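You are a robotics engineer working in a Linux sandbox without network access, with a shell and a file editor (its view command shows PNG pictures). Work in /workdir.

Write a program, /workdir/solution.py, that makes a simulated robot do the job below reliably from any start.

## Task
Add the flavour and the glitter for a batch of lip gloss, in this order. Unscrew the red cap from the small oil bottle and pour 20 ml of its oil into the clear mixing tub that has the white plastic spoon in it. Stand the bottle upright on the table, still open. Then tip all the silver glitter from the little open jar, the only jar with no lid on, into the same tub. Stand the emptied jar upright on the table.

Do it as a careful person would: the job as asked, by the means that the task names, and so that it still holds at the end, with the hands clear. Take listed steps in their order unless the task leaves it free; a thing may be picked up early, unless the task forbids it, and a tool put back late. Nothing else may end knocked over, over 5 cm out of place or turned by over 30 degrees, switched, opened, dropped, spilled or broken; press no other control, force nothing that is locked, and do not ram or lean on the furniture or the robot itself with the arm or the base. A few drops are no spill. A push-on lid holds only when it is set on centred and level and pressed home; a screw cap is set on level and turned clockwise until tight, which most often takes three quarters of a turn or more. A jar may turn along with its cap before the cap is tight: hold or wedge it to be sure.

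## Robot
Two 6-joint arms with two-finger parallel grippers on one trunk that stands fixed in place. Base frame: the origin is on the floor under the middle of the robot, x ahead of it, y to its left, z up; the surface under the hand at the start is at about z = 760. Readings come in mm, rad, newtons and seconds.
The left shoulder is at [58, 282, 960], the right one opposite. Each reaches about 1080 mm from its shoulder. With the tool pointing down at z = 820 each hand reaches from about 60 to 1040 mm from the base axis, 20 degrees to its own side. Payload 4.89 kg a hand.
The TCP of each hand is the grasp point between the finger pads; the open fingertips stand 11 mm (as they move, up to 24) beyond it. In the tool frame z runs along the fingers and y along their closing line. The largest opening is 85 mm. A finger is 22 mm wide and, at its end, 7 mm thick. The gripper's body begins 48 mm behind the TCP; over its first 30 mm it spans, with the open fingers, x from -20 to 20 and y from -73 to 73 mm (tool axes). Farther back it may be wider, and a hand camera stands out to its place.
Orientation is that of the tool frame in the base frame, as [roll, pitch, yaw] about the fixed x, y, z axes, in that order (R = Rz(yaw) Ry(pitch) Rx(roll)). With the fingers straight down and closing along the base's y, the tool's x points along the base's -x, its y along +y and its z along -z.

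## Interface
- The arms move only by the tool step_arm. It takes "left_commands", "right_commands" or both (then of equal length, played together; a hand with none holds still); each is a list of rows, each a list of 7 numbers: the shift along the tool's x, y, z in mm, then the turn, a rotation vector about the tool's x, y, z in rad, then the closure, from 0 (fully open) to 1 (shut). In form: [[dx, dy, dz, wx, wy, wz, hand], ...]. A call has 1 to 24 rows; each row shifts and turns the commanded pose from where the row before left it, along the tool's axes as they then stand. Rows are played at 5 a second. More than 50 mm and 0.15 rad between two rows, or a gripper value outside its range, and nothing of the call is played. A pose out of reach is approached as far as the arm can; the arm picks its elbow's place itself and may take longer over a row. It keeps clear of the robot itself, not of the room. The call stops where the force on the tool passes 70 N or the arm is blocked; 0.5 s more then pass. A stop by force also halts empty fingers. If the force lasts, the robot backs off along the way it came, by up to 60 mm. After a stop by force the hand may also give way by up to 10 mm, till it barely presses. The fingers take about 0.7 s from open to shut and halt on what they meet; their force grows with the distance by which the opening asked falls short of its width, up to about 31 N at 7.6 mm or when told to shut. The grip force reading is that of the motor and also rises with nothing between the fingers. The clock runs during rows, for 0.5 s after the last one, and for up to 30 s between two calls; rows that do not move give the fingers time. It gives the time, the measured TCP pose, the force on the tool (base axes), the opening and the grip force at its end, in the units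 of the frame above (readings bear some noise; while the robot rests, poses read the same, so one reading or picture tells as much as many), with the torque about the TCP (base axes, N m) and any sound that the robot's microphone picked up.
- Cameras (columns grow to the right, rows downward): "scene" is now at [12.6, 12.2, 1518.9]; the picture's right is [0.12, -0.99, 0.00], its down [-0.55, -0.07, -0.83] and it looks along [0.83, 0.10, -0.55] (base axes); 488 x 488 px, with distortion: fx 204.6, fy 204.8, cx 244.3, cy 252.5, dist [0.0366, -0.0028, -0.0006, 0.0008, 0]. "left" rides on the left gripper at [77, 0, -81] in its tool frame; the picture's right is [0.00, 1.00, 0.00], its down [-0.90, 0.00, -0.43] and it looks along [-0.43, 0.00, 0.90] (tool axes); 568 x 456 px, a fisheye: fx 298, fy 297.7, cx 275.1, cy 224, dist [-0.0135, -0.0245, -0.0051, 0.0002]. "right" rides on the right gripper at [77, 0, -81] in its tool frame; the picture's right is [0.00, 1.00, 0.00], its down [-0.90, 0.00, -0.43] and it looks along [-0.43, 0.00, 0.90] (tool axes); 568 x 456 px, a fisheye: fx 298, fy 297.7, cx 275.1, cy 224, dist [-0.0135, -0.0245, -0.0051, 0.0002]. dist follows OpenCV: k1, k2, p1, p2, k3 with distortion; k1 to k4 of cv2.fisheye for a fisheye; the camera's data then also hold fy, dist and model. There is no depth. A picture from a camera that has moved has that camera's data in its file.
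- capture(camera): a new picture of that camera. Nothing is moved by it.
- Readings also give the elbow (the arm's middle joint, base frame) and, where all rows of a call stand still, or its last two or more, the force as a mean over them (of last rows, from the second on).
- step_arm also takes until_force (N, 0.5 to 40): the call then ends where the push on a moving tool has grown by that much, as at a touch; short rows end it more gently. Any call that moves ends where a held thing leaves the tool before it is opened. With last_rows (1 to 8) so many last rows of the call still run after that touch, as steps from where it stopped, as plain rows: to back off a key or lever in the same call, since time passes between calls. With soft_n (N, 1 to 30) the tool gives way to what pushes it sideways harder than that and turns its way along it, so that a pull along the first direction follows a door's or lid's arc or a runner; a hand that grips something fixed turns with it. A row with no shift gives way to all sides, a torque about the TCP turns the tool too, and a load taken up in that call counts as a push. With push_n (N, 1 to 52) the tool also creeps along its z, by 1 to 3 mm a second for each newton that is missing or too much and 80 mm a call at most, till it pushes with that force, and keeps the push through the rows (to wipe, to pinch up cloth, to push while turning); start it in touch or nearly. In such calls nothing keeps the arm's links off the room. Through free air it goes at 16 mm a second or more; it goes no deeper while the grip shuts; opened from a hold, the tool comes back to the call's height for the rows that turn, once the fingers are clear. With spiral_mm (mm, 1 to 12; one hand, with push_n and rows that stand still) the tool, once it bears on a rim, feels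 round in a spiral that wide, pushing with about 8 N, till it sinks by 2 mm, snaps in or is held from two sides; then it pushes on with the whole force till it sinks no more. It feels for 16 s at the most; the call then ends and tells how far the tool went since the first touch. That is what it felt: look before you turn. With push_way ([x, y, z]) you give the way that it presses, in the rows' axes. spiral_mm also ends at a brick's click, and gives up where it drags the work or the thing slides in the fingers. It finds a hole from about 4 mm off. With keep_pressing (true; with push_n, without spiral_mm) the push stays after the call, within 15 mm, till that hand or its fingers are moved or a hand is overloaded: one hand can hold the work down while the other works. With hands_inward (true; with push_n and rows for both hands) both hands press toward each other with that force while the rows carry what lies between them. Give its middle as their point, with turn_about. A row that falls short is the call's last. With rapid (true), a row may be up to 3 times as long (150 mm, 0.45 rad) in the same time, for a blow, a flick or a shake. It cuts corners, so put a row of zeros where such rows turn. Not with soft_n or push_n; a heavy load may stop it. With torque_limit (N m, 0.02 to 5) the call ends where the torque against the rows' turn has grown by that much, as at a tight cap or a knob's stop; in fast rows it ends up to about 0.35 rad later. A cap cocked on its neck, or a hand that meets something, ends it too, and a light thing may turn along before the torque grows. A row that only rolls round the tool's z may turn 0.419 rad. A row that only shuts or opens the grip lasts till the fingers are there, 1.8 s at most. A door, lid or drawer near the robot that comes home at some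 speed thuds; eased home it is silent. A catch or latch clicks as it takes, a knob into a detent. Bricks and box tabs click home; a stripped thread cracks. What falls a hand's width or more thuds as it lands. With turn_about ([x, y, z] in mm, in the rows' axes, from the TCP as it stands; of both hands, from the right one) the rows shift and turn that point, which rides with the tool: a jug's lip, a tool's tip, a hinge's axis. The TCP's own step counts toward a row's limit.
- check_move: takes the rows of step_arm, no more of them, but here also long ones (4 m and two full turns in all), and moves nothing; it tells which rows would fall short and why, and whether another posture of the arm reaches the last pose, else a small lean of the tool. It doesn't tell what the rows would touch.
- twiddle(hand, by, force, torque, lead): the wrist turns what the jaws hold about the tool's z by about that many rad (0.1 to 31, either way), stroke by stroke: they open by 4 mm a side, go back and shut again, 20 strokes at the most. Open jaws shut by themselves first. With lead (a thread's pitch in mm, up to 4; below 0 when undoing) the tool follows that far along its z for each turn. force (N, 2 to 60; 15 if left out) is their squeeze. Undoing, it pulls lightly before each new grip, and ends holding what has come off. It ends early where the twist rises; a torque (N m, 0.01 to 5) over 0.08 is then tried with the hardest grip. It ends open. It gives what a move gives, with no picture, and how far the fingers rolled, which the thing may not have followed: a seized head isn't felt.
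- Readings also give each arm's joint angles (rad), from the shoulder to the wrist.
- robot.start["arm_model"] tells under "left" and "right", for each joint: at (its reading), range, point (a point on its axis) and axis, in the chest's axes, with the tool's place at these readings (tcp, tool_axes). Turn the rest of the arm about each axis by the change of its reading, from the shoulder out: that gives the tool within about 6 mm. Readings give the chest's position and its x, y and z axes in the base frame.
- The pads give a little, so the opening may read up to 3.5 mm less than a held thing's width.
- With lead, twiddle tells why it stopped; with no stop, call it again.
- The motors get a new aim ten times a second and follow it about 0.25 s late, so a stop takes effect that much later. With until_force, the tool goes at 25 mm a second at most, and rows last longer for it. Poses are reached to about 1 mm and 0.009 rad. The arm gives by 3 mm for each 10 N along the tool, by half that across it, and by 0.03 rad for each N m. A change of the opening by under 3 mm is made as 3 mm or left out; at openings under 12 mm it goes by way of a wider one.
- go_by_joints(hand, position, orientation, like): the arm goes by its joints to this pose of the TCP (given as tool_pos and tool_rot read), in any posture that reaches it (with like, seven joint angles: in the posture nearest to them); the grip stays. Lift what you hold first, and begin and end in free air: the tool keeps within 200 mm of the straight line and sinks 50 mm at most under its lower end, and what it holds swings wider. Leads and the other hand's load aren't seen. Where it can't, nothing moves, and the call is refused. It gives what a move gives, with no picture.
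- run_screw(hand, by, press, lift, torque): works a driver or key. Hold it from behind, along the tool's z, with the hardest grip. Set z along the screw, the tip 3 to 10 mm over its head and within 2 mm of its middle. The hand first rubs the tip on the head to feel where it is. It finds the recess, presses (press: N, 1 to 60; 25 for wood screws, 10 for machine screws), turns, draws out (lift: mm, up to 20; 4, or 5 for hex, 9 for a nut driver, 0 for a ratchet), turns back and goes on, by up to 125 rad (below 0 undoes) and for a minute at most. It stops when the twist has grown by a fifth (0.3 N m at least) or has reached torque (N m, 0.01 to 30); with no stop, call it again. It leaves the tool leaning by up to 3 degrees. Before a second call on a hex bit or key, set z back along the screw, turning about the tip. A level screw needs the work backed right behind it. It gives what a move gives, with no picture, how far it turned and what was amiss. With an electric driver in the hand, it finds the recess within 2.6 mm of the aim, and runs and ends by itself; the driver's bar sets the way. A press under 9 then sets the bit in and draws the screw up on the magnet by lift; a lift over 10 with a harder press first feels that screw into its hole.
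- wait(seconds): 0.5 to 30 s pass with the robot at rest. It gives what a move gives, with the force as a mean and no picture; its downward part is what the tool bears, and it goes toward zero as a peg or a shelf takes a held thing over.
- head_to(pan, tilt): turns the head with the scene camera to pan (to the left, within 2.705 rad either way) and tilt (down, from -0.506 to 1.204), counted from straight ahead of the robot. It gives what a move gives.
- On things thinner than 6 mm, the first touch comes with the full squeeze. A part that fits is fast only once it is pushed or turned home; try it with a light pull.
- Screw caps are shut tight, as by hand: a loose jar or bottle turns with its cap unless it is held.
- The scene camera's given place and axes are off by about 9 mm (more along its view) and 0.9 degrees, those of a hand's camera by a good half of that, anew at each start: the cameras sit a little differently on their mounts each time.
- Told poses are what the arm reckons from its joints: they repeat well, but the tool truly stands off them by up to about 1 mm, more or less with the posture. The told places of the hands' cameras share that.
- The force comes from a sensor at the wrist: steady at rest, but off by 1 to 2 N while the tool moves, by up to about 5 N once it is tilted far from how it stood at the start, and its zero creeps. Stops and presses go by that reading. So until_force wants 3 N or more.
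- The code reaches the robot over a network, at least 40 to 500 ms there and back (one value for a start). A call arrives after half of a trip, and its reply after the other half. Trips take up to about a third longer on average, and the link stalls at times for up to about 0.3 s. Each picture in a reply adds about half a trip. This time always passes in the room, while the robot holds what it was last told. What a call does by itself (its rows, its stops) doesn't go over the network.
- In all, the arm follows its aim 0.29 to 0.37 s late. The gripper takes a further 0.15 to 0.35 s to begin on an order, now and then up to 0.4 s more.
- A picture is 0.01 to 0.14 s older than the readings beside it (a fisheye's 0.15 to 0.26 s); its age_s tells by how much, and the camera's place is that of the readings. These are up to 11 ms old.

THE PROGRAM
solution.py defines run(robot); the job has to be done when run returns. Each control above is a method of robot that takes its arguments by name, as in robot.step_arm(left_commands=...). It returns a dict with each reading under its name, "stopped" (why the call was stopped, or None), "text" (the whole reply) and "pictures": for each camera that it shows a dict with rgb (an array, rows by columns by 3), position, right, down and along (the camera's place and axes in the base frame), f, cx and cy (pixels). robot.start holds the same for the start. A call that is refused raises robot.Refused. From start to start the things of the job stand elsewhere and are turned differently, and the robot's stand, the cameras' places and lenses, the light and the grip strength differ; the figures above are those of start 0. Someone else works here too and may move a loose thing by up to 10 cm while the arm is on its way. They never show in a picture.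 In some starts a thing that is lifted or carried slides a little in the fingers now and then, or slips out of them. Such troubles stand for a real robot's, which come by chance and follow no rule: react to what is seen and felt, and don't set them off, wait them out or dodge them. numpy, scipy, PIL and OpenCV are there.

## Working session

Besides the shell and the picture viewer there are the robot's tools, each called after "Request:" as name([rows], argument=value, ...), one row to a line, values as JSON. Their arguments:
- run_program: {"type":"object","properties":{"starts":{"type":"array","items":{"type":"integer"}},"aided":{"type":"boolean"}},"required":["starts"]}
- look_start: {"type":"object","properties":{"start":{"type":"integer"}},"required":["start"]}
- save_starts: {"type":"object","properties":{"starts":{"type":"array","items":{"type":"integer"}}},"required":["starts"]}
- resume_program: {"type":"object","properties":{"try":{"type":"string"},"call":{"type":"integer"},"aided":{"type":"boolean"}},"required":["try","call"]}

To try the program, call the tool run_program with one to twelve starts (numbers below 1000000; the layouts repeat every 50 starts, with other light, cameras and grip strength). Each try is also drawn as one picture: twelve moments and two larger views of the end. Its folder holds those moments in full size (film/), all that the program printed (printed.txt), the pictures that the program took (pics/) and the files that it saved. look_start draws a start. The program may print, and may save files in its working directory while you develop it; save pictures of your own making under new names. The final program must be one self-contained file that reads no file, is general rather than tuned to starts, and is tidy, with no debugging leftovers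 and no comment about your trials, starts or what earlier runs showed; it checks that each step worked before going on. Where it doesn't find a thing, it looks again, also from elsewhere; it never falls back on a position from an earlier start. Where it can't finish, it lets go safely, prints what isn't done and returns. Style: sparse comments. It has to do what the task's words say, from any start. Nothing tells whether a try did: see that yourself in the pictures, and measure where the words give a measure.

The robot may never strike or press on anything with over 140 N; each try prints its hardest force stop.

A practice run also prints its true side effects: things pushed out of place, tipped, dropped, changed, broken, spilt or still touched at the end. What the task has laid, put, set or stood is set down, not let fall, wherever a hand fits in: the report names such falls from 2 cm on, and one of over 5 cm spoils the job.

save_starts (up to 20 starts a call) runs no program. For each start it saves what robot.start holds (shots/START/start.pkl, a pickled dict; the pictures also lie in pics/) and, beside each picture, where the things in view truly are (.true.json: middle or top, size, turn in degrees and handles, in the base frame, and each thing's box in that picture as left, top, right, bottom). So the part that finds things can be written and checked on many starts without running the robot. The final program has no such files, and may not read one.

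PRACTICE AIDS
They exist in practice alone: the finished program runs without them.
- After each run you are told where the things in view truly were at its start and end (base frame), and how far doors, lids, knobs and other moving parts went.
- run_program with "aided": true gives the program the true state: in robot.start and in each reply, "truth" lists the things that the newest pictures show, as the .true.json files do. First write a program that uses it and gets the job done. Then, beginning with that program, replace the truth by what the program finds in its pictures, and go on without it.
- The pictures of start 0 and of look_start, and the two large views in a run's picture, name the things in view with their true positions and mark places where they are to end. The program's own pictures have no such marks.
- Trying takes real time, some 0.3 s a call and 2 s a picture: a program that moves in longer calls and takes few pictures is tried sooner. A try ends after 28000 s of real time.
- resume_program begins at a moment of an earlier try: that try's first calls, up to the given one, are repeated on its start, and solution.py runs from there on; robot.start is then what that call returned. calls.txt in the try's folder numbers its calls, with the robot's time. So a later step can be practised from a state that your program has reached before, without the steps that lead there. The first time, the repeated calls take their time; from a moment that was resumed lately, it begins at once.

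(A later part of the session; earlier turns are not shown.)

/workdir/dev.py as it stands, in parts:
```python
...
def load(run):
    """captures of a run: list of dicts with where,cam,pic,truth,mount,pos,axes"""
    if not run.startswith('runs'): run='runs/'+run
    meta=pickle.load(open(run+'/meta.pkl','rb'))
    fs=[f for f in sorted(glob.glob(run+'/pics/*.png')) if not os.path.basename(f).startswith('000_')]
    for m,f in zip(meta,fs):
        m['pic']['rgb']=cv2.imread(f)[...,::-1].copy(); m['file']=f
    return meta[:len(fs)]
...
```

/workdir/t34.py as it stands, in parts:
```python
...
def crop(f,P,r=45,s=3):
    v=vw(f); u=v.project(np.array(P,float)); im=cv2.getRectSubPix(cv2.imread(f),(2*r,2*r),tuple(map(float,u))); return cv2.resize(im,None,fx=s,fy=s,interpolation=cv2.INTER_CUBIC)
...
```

View /workdir/pics/end051.png

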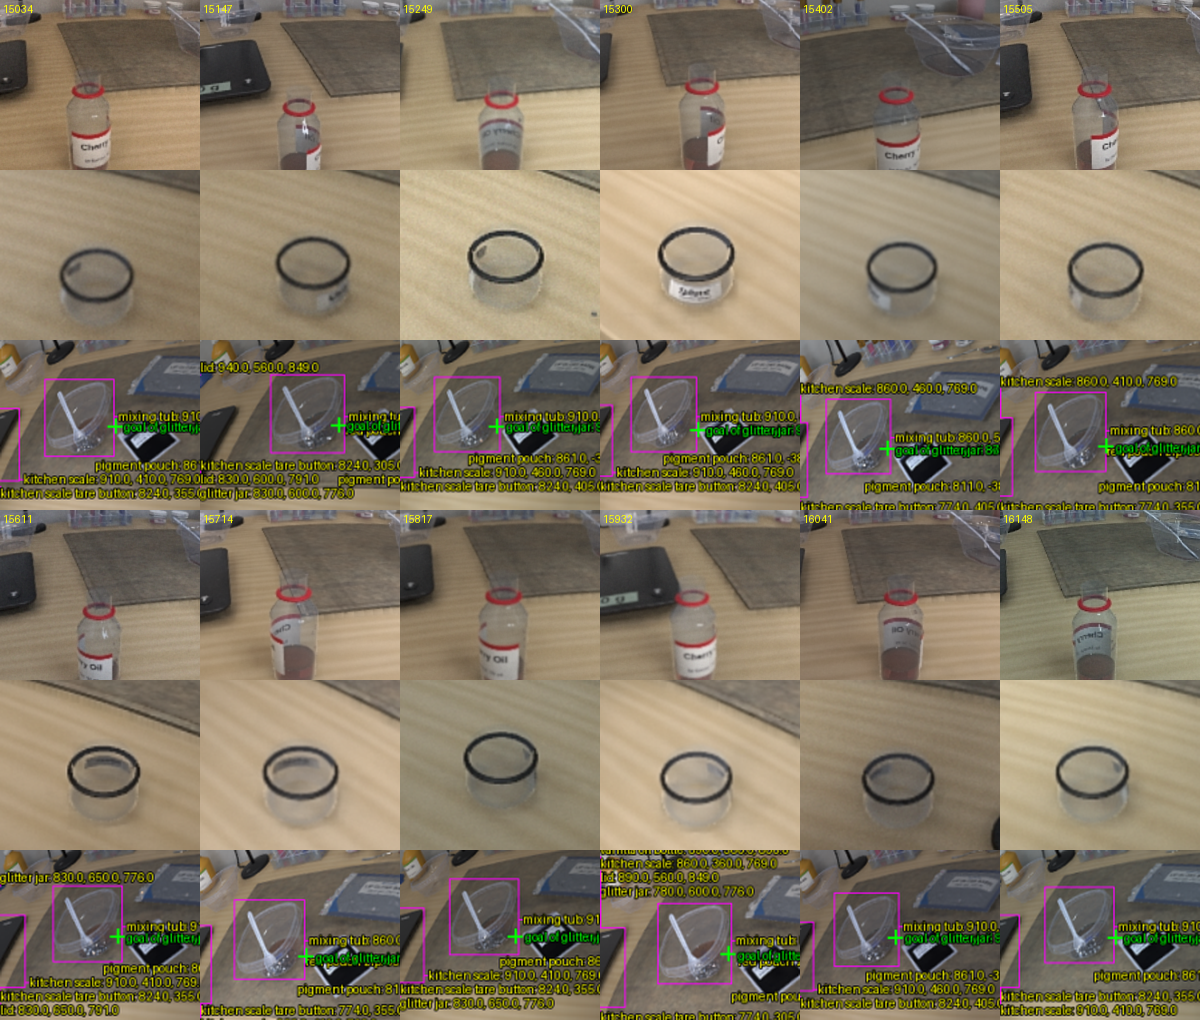

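```bash
cd /workdir && ls runs | grep '^051' ; for d in runs/051_start15034 runs/051_start15147 runs/051_start15714; do echo == $d; ls $d; cat $d/printed.txt | head -30; wc -l $d/calls.txt; done; head -5 runs/051_start15034/calls.txt | cut -c1-200
```

```text
051_start15034
051_start15147
051_start15249
051_start15300
051_start15402
051_start15505
051_start15611
051_start15714
051_start15817
051_start15932
051_start16041
051_start16148
== runs/051_start15034
calls.txt
film
film.png
pics
printed.txt
solution.py
Oil poured: 18 g by the scale, about 20 ml.
Done.
218 runs/051_start15034/calls.txt
== runs/051_start15147
calls.txt
film
film.png
pics
printed.txt
solution.py
Oil poured: 19 g by the scale, about 21 ml.
Done.
188 runs/051_start15147/calls.txt
== runs/051_start15714
calls.txt
film
film.png
pics
printed.txt
solution.py
Oil poured: 19 g by the scale, about 21 ml.
Done.
197 runs/051_start15714/calls.txt
1 0.2 s check_move
2 2.7 s step_arm
3 3.1 s capture
4 3.8 s check_move
5 6.3 s step_arm
```

```bash
cd /workdir && cat ends.py; python3 - <<'E'
import json,glob,os
for d in sorted(glob.glob('runs/051_*')):
    out=[]
    for j in sorted(glob.glob(d+'/pics/*.json')):
        if 'true' in j: continue
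        b=os.path.basename(j)
        if b.startswith('000'): continue
        c=json.load(open(j))
        p=c.get('position')
        out.append(b.split('_')[1][0]+str(int(p[2])))
    print(d, len(open(d+'/calls.txt').readlines()), len(out), open(d+'/printed.txt').read().replace('\n',' | '))
    print('   ',' '.join(out))
E
```

```text
import sys, glob
from PIL import Image, ImageDraw
W,H=200,170
ds=sorted(glob.glob(f'runs/{sys.argv[1]}_start*'))
M=Image.new('RGB',(W*6,H*6))
for k,d in enumerate(ds):
    R=sorted(glob.glob(d+'/pics/*_right.png')); L=sorted(glob.glob(d+'/pics/*_left.png'))
    film=Image.open(d+'/film.png').convert('RGB')
    ims=[Image.open(L[-3]).crop((175,60,375,230)), Image.open(R[-1]).crop((205,120,345,239)), film.crop((711,690,861,818))]
    for r,im in enumerate(ims):
        M.paste(im.convert('RGB').resize((W,H),Image.LANCZOS),(k%6*W,(r+k//6*3)*H))
    ImageDraw.Draw(M).text((k%6*W+3,k//6*3*H+3),d.split('start')[1],fill='yellow')
M.save(f'pics/end{sys.argv[1]}.png')
runs/051_start15034 218 61 Oil poured: 18 g by the scale, about 20 ml. | Done. | 
    l1052 r1101 r1050 l1047 l1027 l1047 l967 l943 l916 l902 l932 l953 r1047 r1028 r1046 r966 l933 l976 l943 l916 l903 l933 l959 l943 l917 l901 l932 l1027 l968 l960 l961 l934 l919 l950 l979 l961 l934 l920 l951 r1062 l1032 r1062 l996 l1026 l971 l962 l961 l934 l920 l950 l951 l941 r950 r908 r887 r916 l1062 r1013 l1062 r935 r953
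runs/051_start15147 188 51 Oil poured: 19 g by the scale, about 21 ml. | Done. | 
    l1049 r1101 r1050 l1044 l1025 l1044 l964 l940 l913 l899 l930 l951 r1047 r1028 r1047 r967 l929 l949 l941 l913 l899 l929 l1025 l968 l958 l958 l932 l917 l947 r1100 l1028 r1101 l995 l1023 l967 l954 l958 l932 l916 l947 l948 l943 r949 r909 r886 r917 l1059 r1012 l1059 r932 r951
runs/051_start15249 172 46 Oil poured: 19 g by the scale, about 21 ml. | Done. | 
    l1052 r1102 r1050 l1047 l1028 l1047 l968 l943 l916 l902 l932 l953 r1046 r1027 r1046 r967 l932 l1027 l970 l959 l960 l934 l920 l950 r1061 l1032 r1061 l997 l1027 l970 l959 l961 l935 l920 l950 l949 l944 r950 r910 r886 r916 l1102 r1012 l1102 r933 r948
runs/051_start15300 174 46 Oil poured: 19 g by the scale, about 21 ml. | Done. | 
    l1052 r1101 r1049 l1047 l1028 l1047 l967 l942 l916 l902 l932 l953 r1047 r1027 r1047 r966 l931 l1027 l972 l969 l961 l935 l920 l950 r1061 l1032 r1061 l997 l1027 l972 l956 l961 l935 l920 l950 l953 l945 r951 r909 r887 r917 l1101 r1013 l1101 r937 r953
runs/051_start15402 172 46 Oil poured: 20 g by the scale, about 22 ml. | Done. | 
    l1052 r1100 r1049 l1047 l1028 l1046 l967 l943 l916 l903 l933 l952 r1047 r1027 r1046 r966 l932 l1026 l968 l957 l961 l934 l920 l950 r1101 l1029 r1101 l996 l1027 l968 l960 l961 l934 l920 l950 l947 l939 r950 r909 r887 r916 l1102 r1010 l1102 r936 r950
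runs/051_start15505 173 46 Oil poured: 19 g by the scale, about 21 ml. | Done. | 
    l1053 r1101 r1050 l1047 l1028 l1047 l967 l943 l916 l902 l932 l952 r1046 r1028 r1047 r967 l931 l1028 l970 l960 l962 l933 l920 l951 r1101 l1031 r1101 l998 l1026 l970 l964 l961 l935 l920 l950 l952 l943 r951 r909 r887 r917 l1101 r1013 l1101 r936 r953
runs/051_start15611 175 46 Oil poured: 18 g by the scale, about 20 ml. | Done. | 
    l1052 r1101 r1050 l1047 l1028 l1047 l967 l943 l916 l902 l933 l953 r1046 r1027 r1047 r966 l933 l1028 l969 l961 l961 l935 l920 l950 r1062 l1030 r1062 l997 l1028 l970 l959 l961 l935 l919 l950 l950 l941 r950 r908 r886 r916 l1062 r1010 l1062 r935 r950
runs/051_start15714 197 52 Oil poured: 19 g by the scale, about 21 ml. | Done. | 
    l1052 r1101 r1049 l1046 l1027 l1046 l967 l972 l932 l911 l940 l960 l974 l943 l916 l902 l933 l953 r1047 r1028 r1047 r967 l932 l1027 l971 l969 l961 l935 l920 l950 r1100 l1030 r1101 l996 l1027 l971 l965 l961 l934 l919 l949 l952 l944 r950 r909 r886 r916 l1100 r1012 l1101 r936 r951
runs/051_start15817 172 46 Oil poured: 20 g by the scale, about 22 ml. | Done. | 
    l1052 r1100 r1049 l1047 l1027 l1047 l968 l943 l916 l902 l932 l952 r1046 r1027 r1046 r967 l932 l1027 l969 l960 l962 l935 l920 l950 r1102 l1030 r1102 l997 l1024 l969 l960 l961 l934 l920 l951 l948 l942 r950 r909 r887 r917 l1062 r1012 l1062 r937 r950
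runs/051_start15932 172 46 Oil poured: 19 g by the scale, about 21 ml. | Done. | 
    l1052 r1102 r1047 l1047 l1027 l1047 l967 l943 l916 l902 l932 l952 r1047 r1029 r1048 r966 l932 l1027 l972 l962 l961 l935 l920 l950 r1101 l1031 r1101 l996 l1026 l971 l962 l961 l935 l919 l950 l952 l941 r951 r909 r886 r917 l1102 r1010 l1102 r937 r950
runs/051_start16041 176 46 Oil poured: 19 g by the scale, about 21 ml. | Done. | 
    l1052 r1100 r1049 l1046 l1027 l1046 l967 l942 l917 l902 l932 l952 r1047 r1028 r1047 r967 l933 l1027 l970 l962 l961 l934 l919 l950 r1062 l1030 r1062 l995 l1027 l970 l962 l961 l934 l920 l950 l952 l942 r950 r909 r887 r917 l1100 r1013 l1101 r935 r950
runs/051_start16148 172 46 Oil poured: 19 g by the scale, about 21 ml. | Done. | 
    l1052 r1101 r1050 l1047 l1027 l1047 l967 l943 l917 l902 l932 l954 r1047 r1027 r1046 r967 l932 l1027 l969 l961 l960 l934 l920 l950 r1101 l1030 r1101 l997 l1025 l970 l960 l961 l935 l921 l950 l953 l943 r951 r909 r886 r917 l1061 r1010 l1061 r934 r949
```

```bash
cd /workdir && ls runs/051_start15249/pics | tail -8; ls runs/051_start15249/film
```

```text
187_right.json
187_right.png
189_left.json
189_left.png
199_right.json
199_right.png
205_right.json
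205_right.png
00_0s.png
01_16s.png
02_36s.png
03_63s.png
04_81s.png
05_97s.png
06_117s.png
07_139s.png
08_167s.png
09_210s.png
10_250s.png
11_293s.png
```

```bash
cd /workdir && python3 - <<'E'
from PIL import Image, ImageDraw
import glob,os
# speck in 15249
R=sorted(glob.glob('runs/051_start15249/pics/*_right.png'))
sel=R[-9:]
M=Image.new('RGB',(568*3,456*3))
for k,p in enumerate(sel):
    M.paste(Image.open(p).convert('RGB'),(k%3*568,k//3*456)); ImageDraw.Draw(M).text((k%3*568+3,k//3*456+3),os.path.basename(p),fill='yellow')
M.save('pics/speck051.png')
# regrips
rows=[('15034',[9,10,11,16,17,20,21,22,25,26,32,33,36,37]),('15147',[9,10,11,16,17,20,21]),('15714',[6,7,8,9,10,11,12])]
ims=[]
for s,idx in rows:
    P=[p for p in sorted(glob.glob(f'runs/051_start{s}/pics/*.png')) if not os.path.basename(p).startswith('000')]
    for i in idx: ims.append((s+' '+os.path.basename(P[i]),Image.open(P[i]).convert('RGB').crop((150,60,410,420)).resize((208,288))))
M=Image.new('RGB',(208*7,288*4))
for k,(n,im) in enumerate(ims):
    M.paste(im,(k%7*208,k//7*288)); ImageDraw.Draw(M).text((k%7*208+3,k//7*288+3),n,fill='yellow')
M.save('pics/regrip051.png')
E
```

```text
(no output)
```

View /workdir/pics/speck051.png

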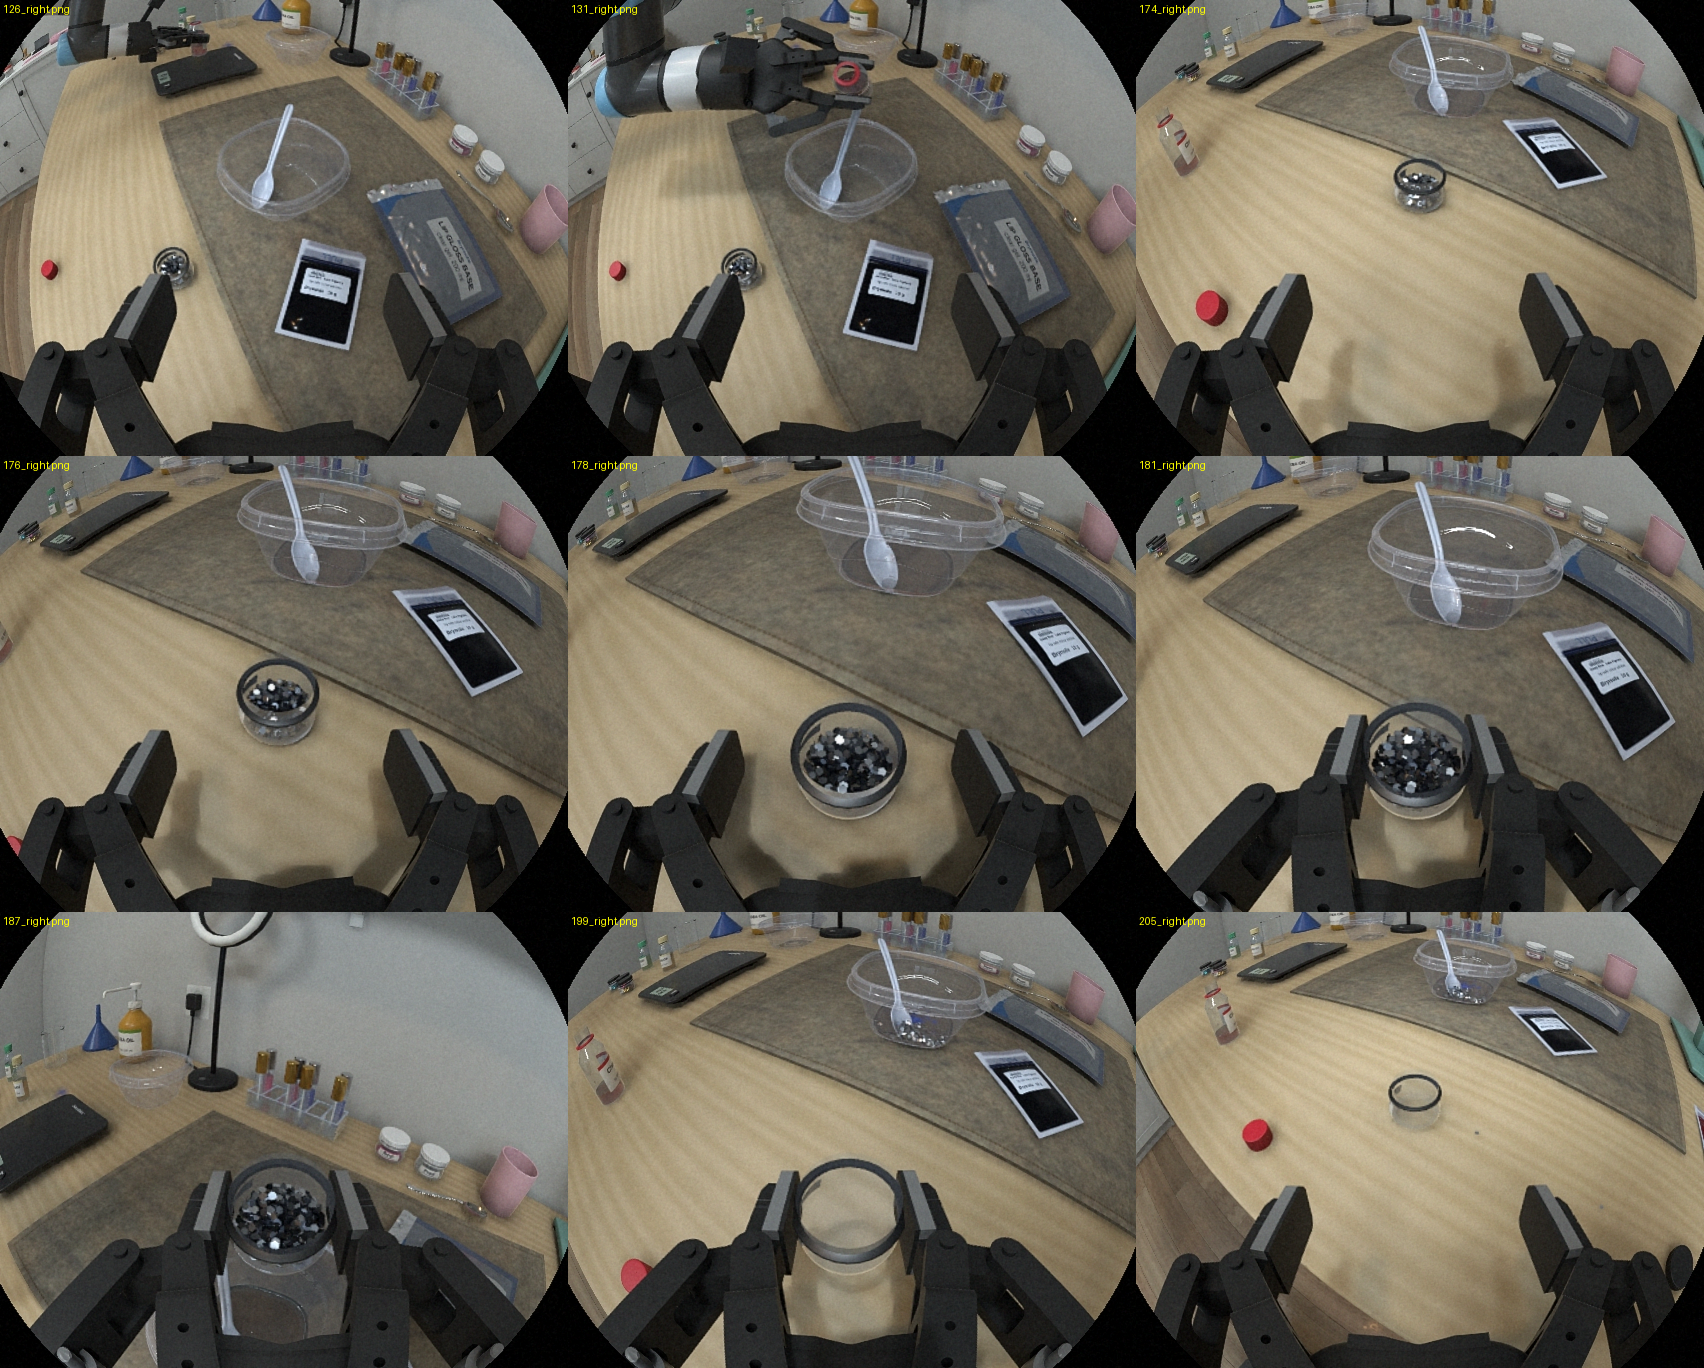

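View /workdir/pics/regrip051.png

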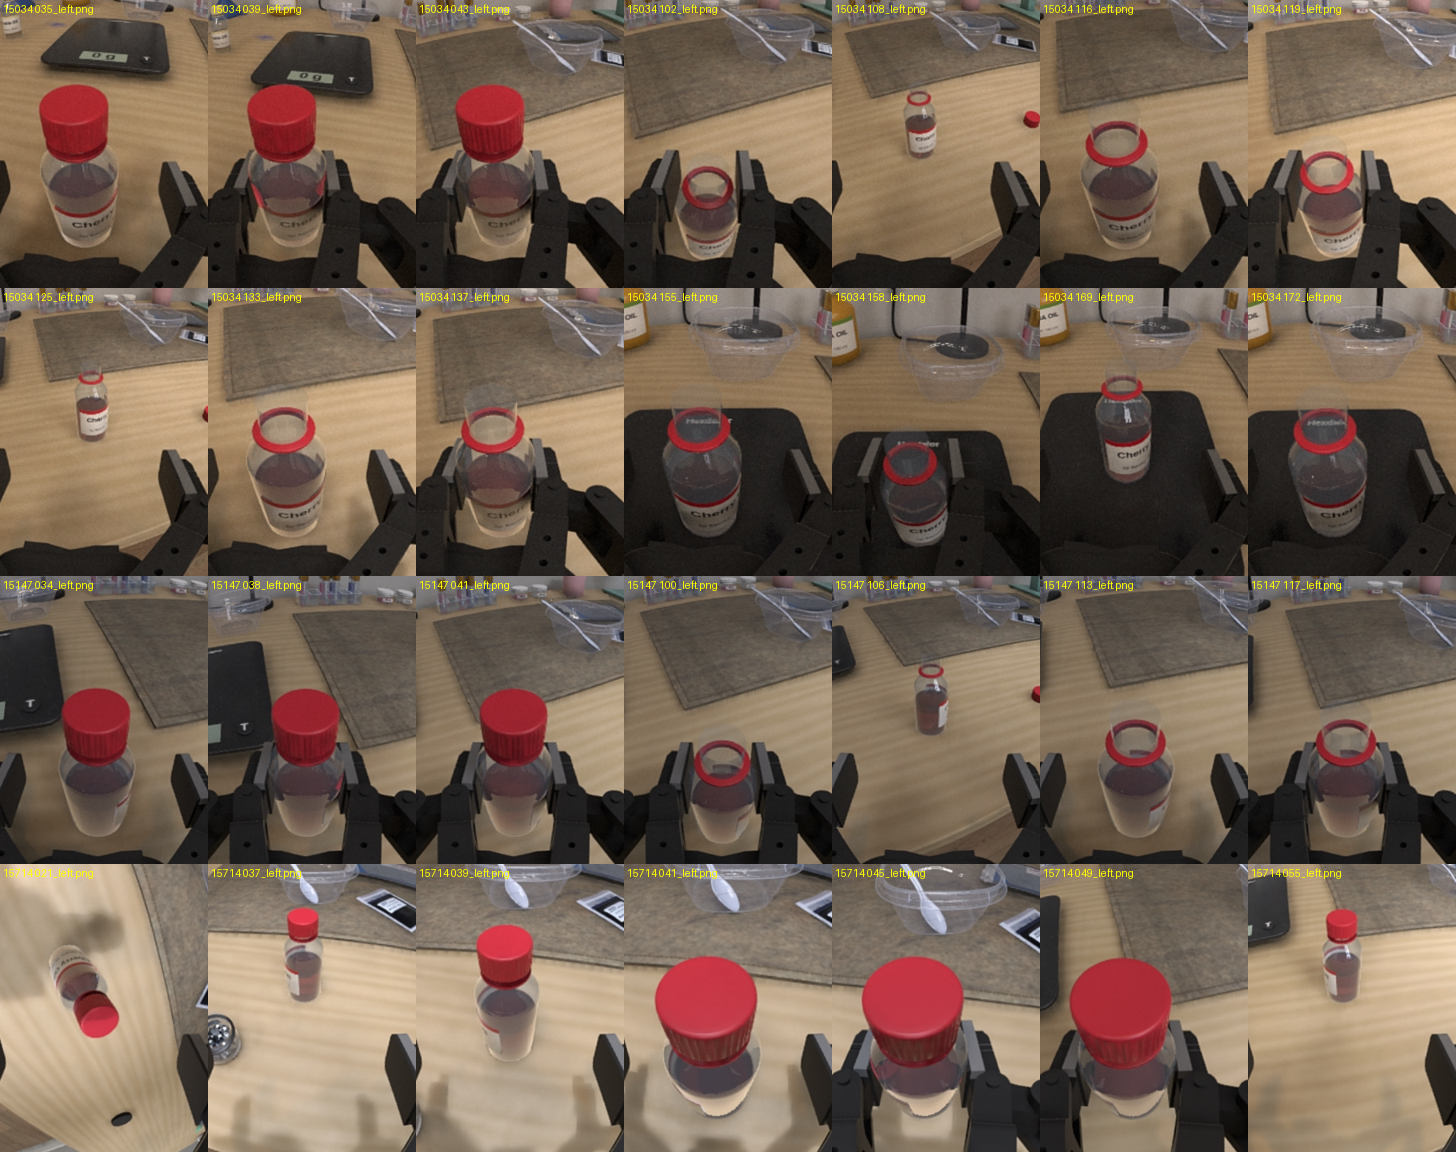

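```bash
cd /workdir && python3 - <<'E'
from PIL import Image, ImageDraw
import glob,os
ds=sorted(glob.glob('runs/051_start*'))
for part in (0,1):
    M=Image.new('RGB',(568*3,456*2))
    for k,d in enumerate(ds[part*6:part*6+6]):
        p=sorted(glob.glob(d+'/pics/*_right.png'))[-1]
        M.paste(Image.open(p).convert('RGB'),(k%3*568,k//3*456)); ImageDraw.Draw(M).text((k%3*568+3,k//3*456+3),d[-5:],fill='yellow')
    M.save(f'pics/last051_{part}.png')
E
grep -n "def \|^class " solution.py | head -120
```

```text
44:def turn(rotvec):
48:def rotvec_of(matrix):
52:def unit(v):
57:def heading(azimuth):
62:def azimuth_of(v):
66:def spokes(axis, count):
72:def at_height(point, z):
76:def level_distance(a, b):
82:class View:
85:    def __init__(self, picture, mount):
95:    def project(self, points):
102:    def on_level(self, pixel, z):
110:    def to_level(self, point, z):
115:    def sample(self, points):
118:    def redness(self):
121:    def darkness(self):
124:    def red_mask(self, ratio=2.1):
129:def resample(image, pixels):
133:def level_grid(area, z, step):
138:def around(point, reach):
142:def shifted(image, offset):
148:def peaks(score, least, count, apart):
158:def fit_round(view, image, top, shape, axis=UP, hinge=None, search=3.0):
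172:    def pixels(x, extra=0.0):
197:def find_cap(view, near=None):
218:def find_collar(view, foot):
236:def fit_held(view, image, top, shape, axis, tool_axes, slide, hinge=None):
244:def find_jar(view, area=AREA, least=0.35, full=True):
273:def find_fallen_jar(views, area, step):
293:    def greyness(way):
301:def body_contrast(view, cap, azimuth):
310:def find_fallen_bottle(view, area):
331:def spoon_share(view, middle):
341:def find_tub(view, area=AREA):
362:def find_display(view, area=AREA, step=1.5):
387:def patch(middle, azimuth, half_width, half_height, step):
394:def read_grams(view, middle, azimuth):
412:def glitter_share(view, foot, axis):
423:def bare_spots(views, margin=60.0, step=6.0):
439:def agreed(finds):
446:def solve_mount(sightings):
448:    def misses(mount, top, edge_bias):
457:    def residuals(x):
477:class Trouble(Exception):
481:class Slipped(Trouble):
485:def frame(azimuth, pitch, camera_above=True):
493:def rolled(axes, angle):
497:def aimed_at(target, distance, axes):
501:def hand_balls(opening):
510:def clearance(poses, balls, obstacles):
518:class Arm:
521:    def __init__(self, model, chest):
529:    def azimuth_to(self, point):
532:    def forward(self, angles):
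541:    def solve(self, pose, angles):
555:    def reaches(self, poses, angles):
565:class Hand:
568:    def __init__(self, robot, readings, side):
576:    def position(self):
580:    def axes(self):
584:    def angles(self):
588:    def camera_above(self):
592:    def width(self):
595:    def call(self, name, **arguments):
607:    def look(self):
610:    def wait(self, seconds):
613:    def commands(self, rows):
616:    def play(self, rows, **options):
629:    def follow(self, poses, step=45.0, spin=0.14, **options):
642:    def move(self, position, axes=None, **options):
645:    def route(self, position, axes):
655:    def travel(self, position, axes):
658:    def can_go(self, poses):
668:    def roll(self, angle, rise=0.0, spin=0.4):
673:    def grip(self, closure):
677:    def swing_over(self, camera_above, top_pose):
715:class Thing:
718:    def __init__(self, name, radius, height, grip_height, grip_short, slack, pitch):
724:    def note_hold(self, hand, foot, axis):
728:    def held_pitch(self):
731:    def has_slid(self):
735:    def sits_well(self):
738:    def held_at(self, hand):
741:    def standing_pose(self, spot, azimuth):
746:class Job:
747:    def __init__(self, robot):
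759:    def look_at(self, hand, place, offset=0.0, distance=300.0, pitches=None):
768:    def search(self, hand, name, finder, near):
777:    def park(self, hand):
780:    def survey(self):
783:        def noting(finder):
799:    def sight_cap(self, hand, guess):
816:    def calibrate(self, hand, guess):
828:    def locate(self, thing, view):
840:    def scale_middle(self):
844:    def obstacles(self, but=None):
850:    def spots_near(self, place):
853:    def roomy_place(self, near):
856:    def free_spot(self, wish, fits, but=None):
869:    def grasp_poses(self, thing, foot, axes, axis=UP):
873:    def grasp_gap(self, hand, thing, foot, axes, axis=UP):
880:    def roomy_axes(self, hand, thing, foot, choices, axis=UP):
893:    def grasp_axes(self, hand, thing):
898:    def close_in(self, hand, thing, axes):
916:    def grasp(self, hand, thing):
931:    def take(self, hand, thing):
952:    def check_hold(self, hand):
970:    def standing_place(self, hand):
974:        def fits(spot):
980:    def touch_down(self, hand, level, lowest):
988:    def hover(self, hand, spot, azimuth):
992:    def stand(self, hand, spot, azimuth):
1002:    def release(self, hand):
1018:    def sight_fallen(self, hand, thing):
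1021:        def from_above(found):
1024:        def jar_finder(view):
1029:        def bottle_finder(view):
1037:    def hang_over(self, hand, place):
1040:    def sideways(self, hand, place, pitch):
1044:    def turning_grip(self, hand, thing, middle, mouth):
```

View /workdir/pics/last051_0.png

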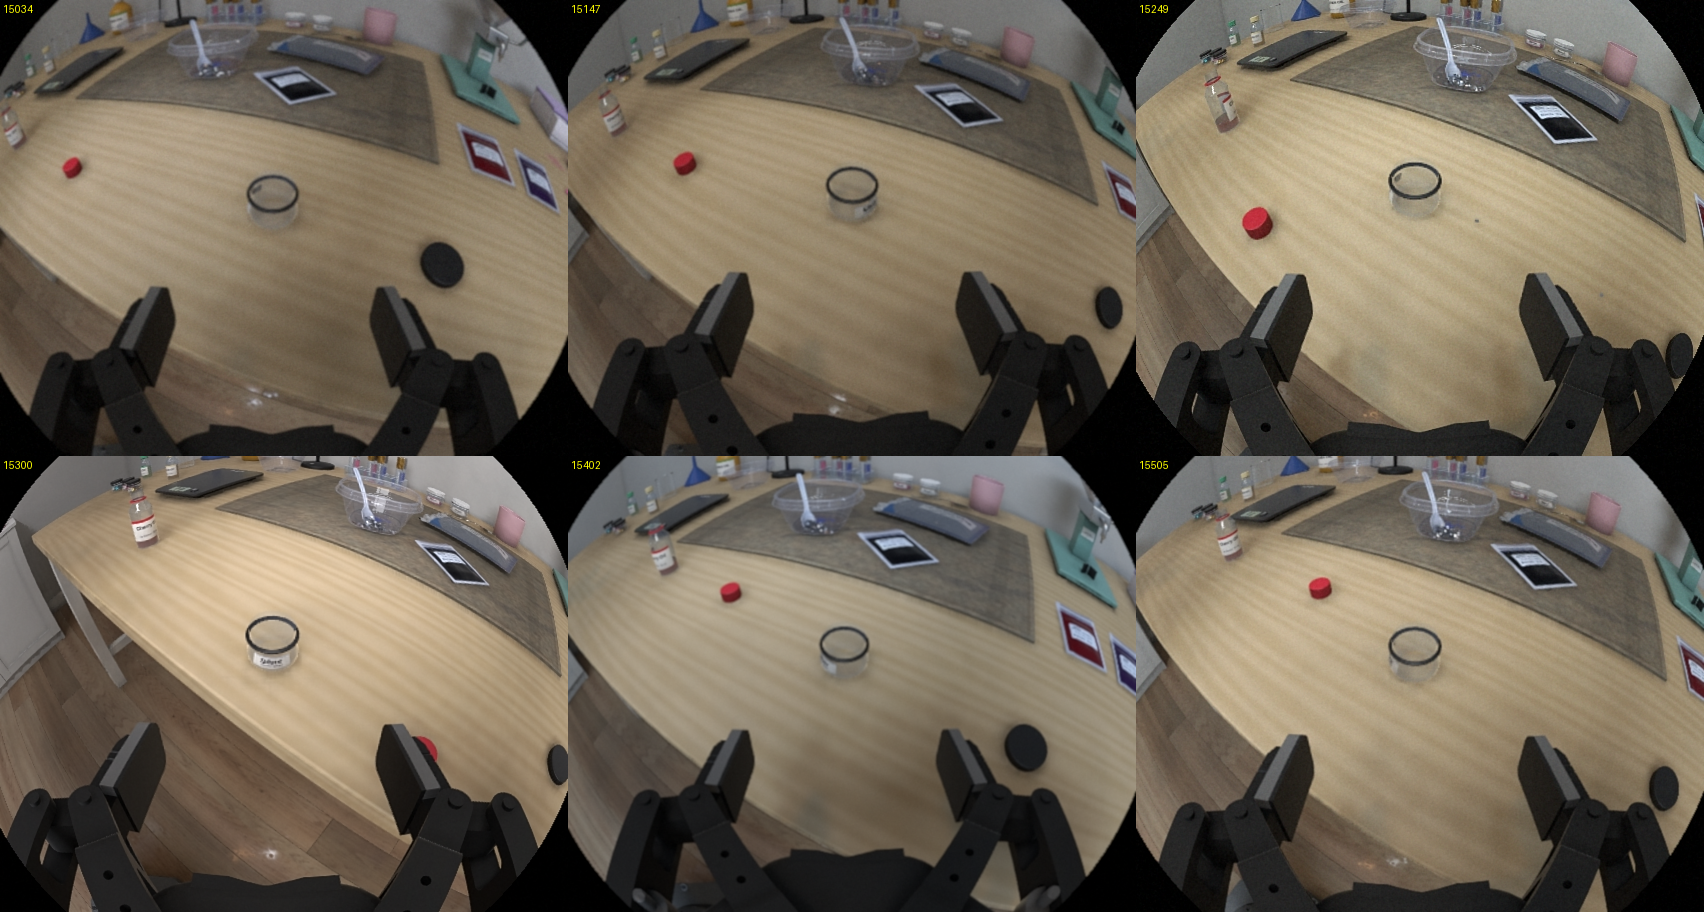

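View /workdir/pics/last051_1.png

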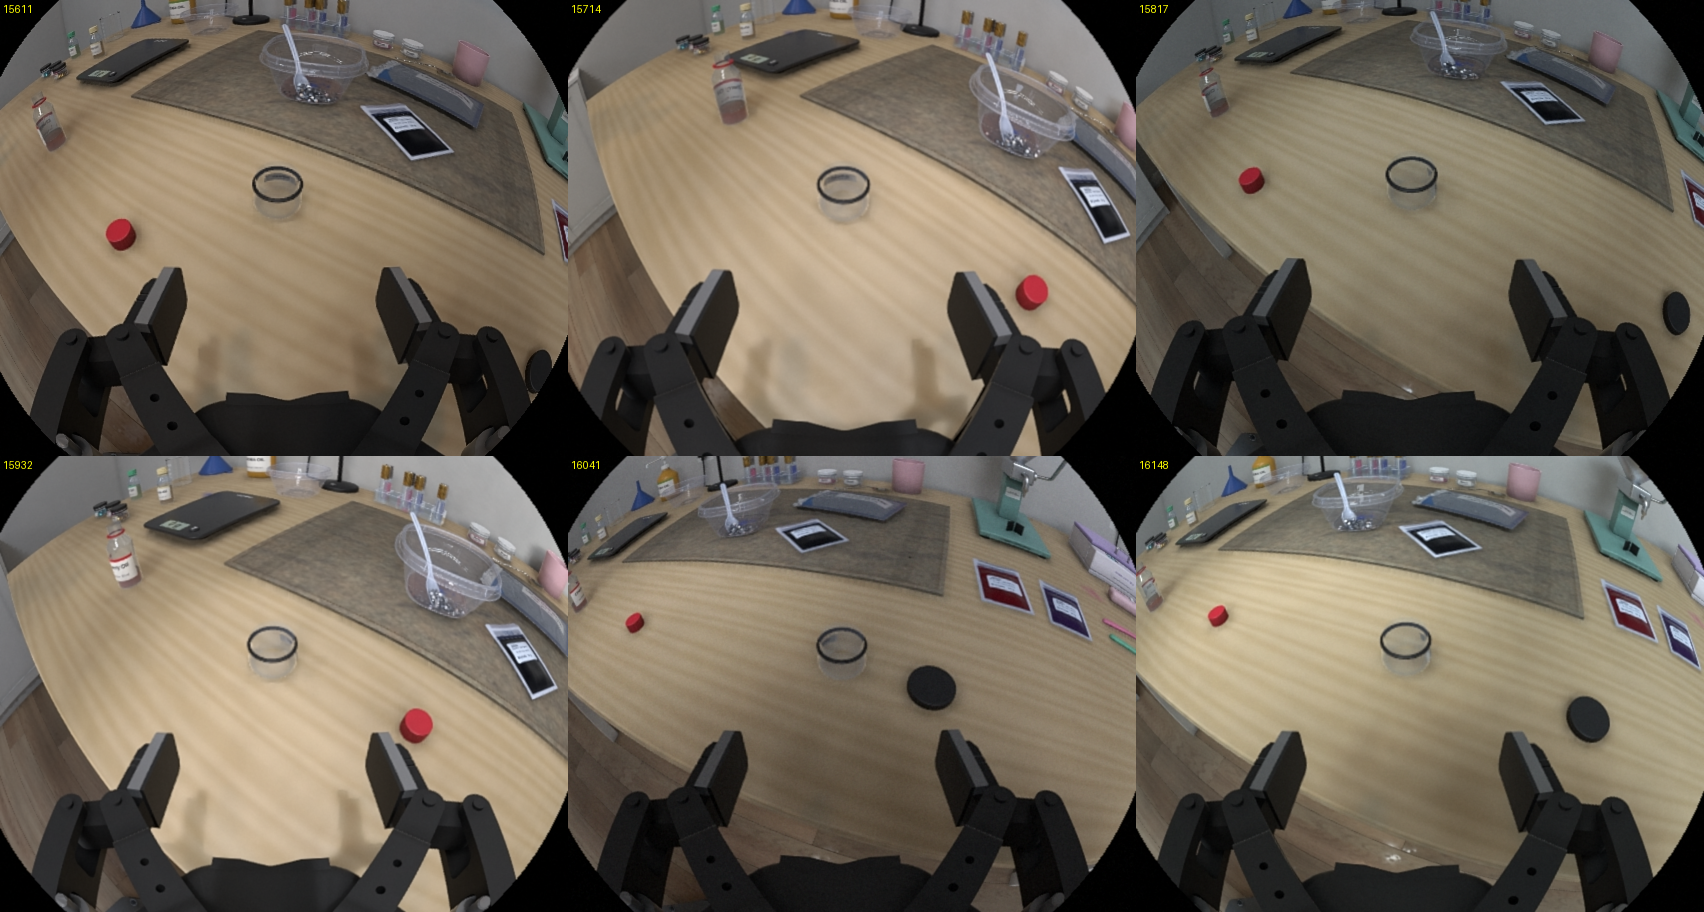

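```bash
cd /workdir && python3 - <<'E'
import json,glob,os,numpy as np,cv2
from PIL import Image, ImageDraw
d='runs/051_start15249/pics/'
def cam(p):
    c=json.load(open(p[:-4]+'.json')); return c
c=cam(d+'205_right.png'); print({k:c[k] for k in c})
def K(c): return np.array([[c.get('fx',c.get('f')),0,c['cx']],[0,c.get('fy',c.get('f')),c['cy']],[0,0,1.]])
def R(c): return np.array([c['right'],c['down'],c['along']],float)
def back(c,px,z=760):
    u=cv2.fisheye.undistortPoints(np.array([[px]],float),K(c),np.array(c['dist'][:4],float))[0,0]
    v=R(c).T@np.array([u[0],u[1],1]); p=np.array(c['position'])
    return p+v*(z-p[2])/v[2]
def proj(c,P):
    q=R(c)@(P-np.array(c['position']))
    if q[2]<=0: return None
    return cv2.fisheye.distortPoints(np.array([[q[:2]/q[2]]]),K(c),np.array(c['dist'][:4],float))[0,0]
pts=[back(c,(1476-1136,220)),back(c,(1601-1136,295))]
print(pts)
tiles=[]
for i,P in enumerate(pts):
    row=[]
    for p in sorted(glob.glob(d+'*_right.png')):
        q=proj(cam(p),P)
        if q is None or not(5<q[0]<563 and 5<q[1]<451): continue
        im=Image.open(p).convert('RGB').crop((int(q[0])-22,int(q[1])-22,int(q[0])+22,int(q[1])+22)).resize((132,132),Image.LANCZOS)
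        ImageDraw.Draw(im).text((2,2),os.path.basename(p)[:3],fill='red'); row.append(im)
    tiles.append(row)
n=max(len(r) for r in tiles)
M=Image.new('RGB',(132*n,132*2))
for j,r in enumerate(tiles):
    for k,im in enumerate(r): M.paste(im,(132*k,132*j))
M.save('pics/speck051b.png')
E
sed -n '/def tip_glitter/,/^def run/p' solution.py | head -120
```

```text
{'position': [525.4, -114.5, 948.9], 'right': [0.5478, -0.8366, 0.0018], 'down': [-0.6588, -0.4328, -0.6154], 'along': [0.5156, 0.336, -0.7881], 'f': 298.0, 'cx': 275.1, 'cy': 224.0, 'fy': 297.7, 'dist': [-0.0135, -0.0245, -0.0051, 0.0002], 'model': 'fisheye', 'age_s': 0.203}
[array([681.97105436, -76.53230356, 760.        ]), array([ 671.91172285, -199.57176843,  760.        ])]
```

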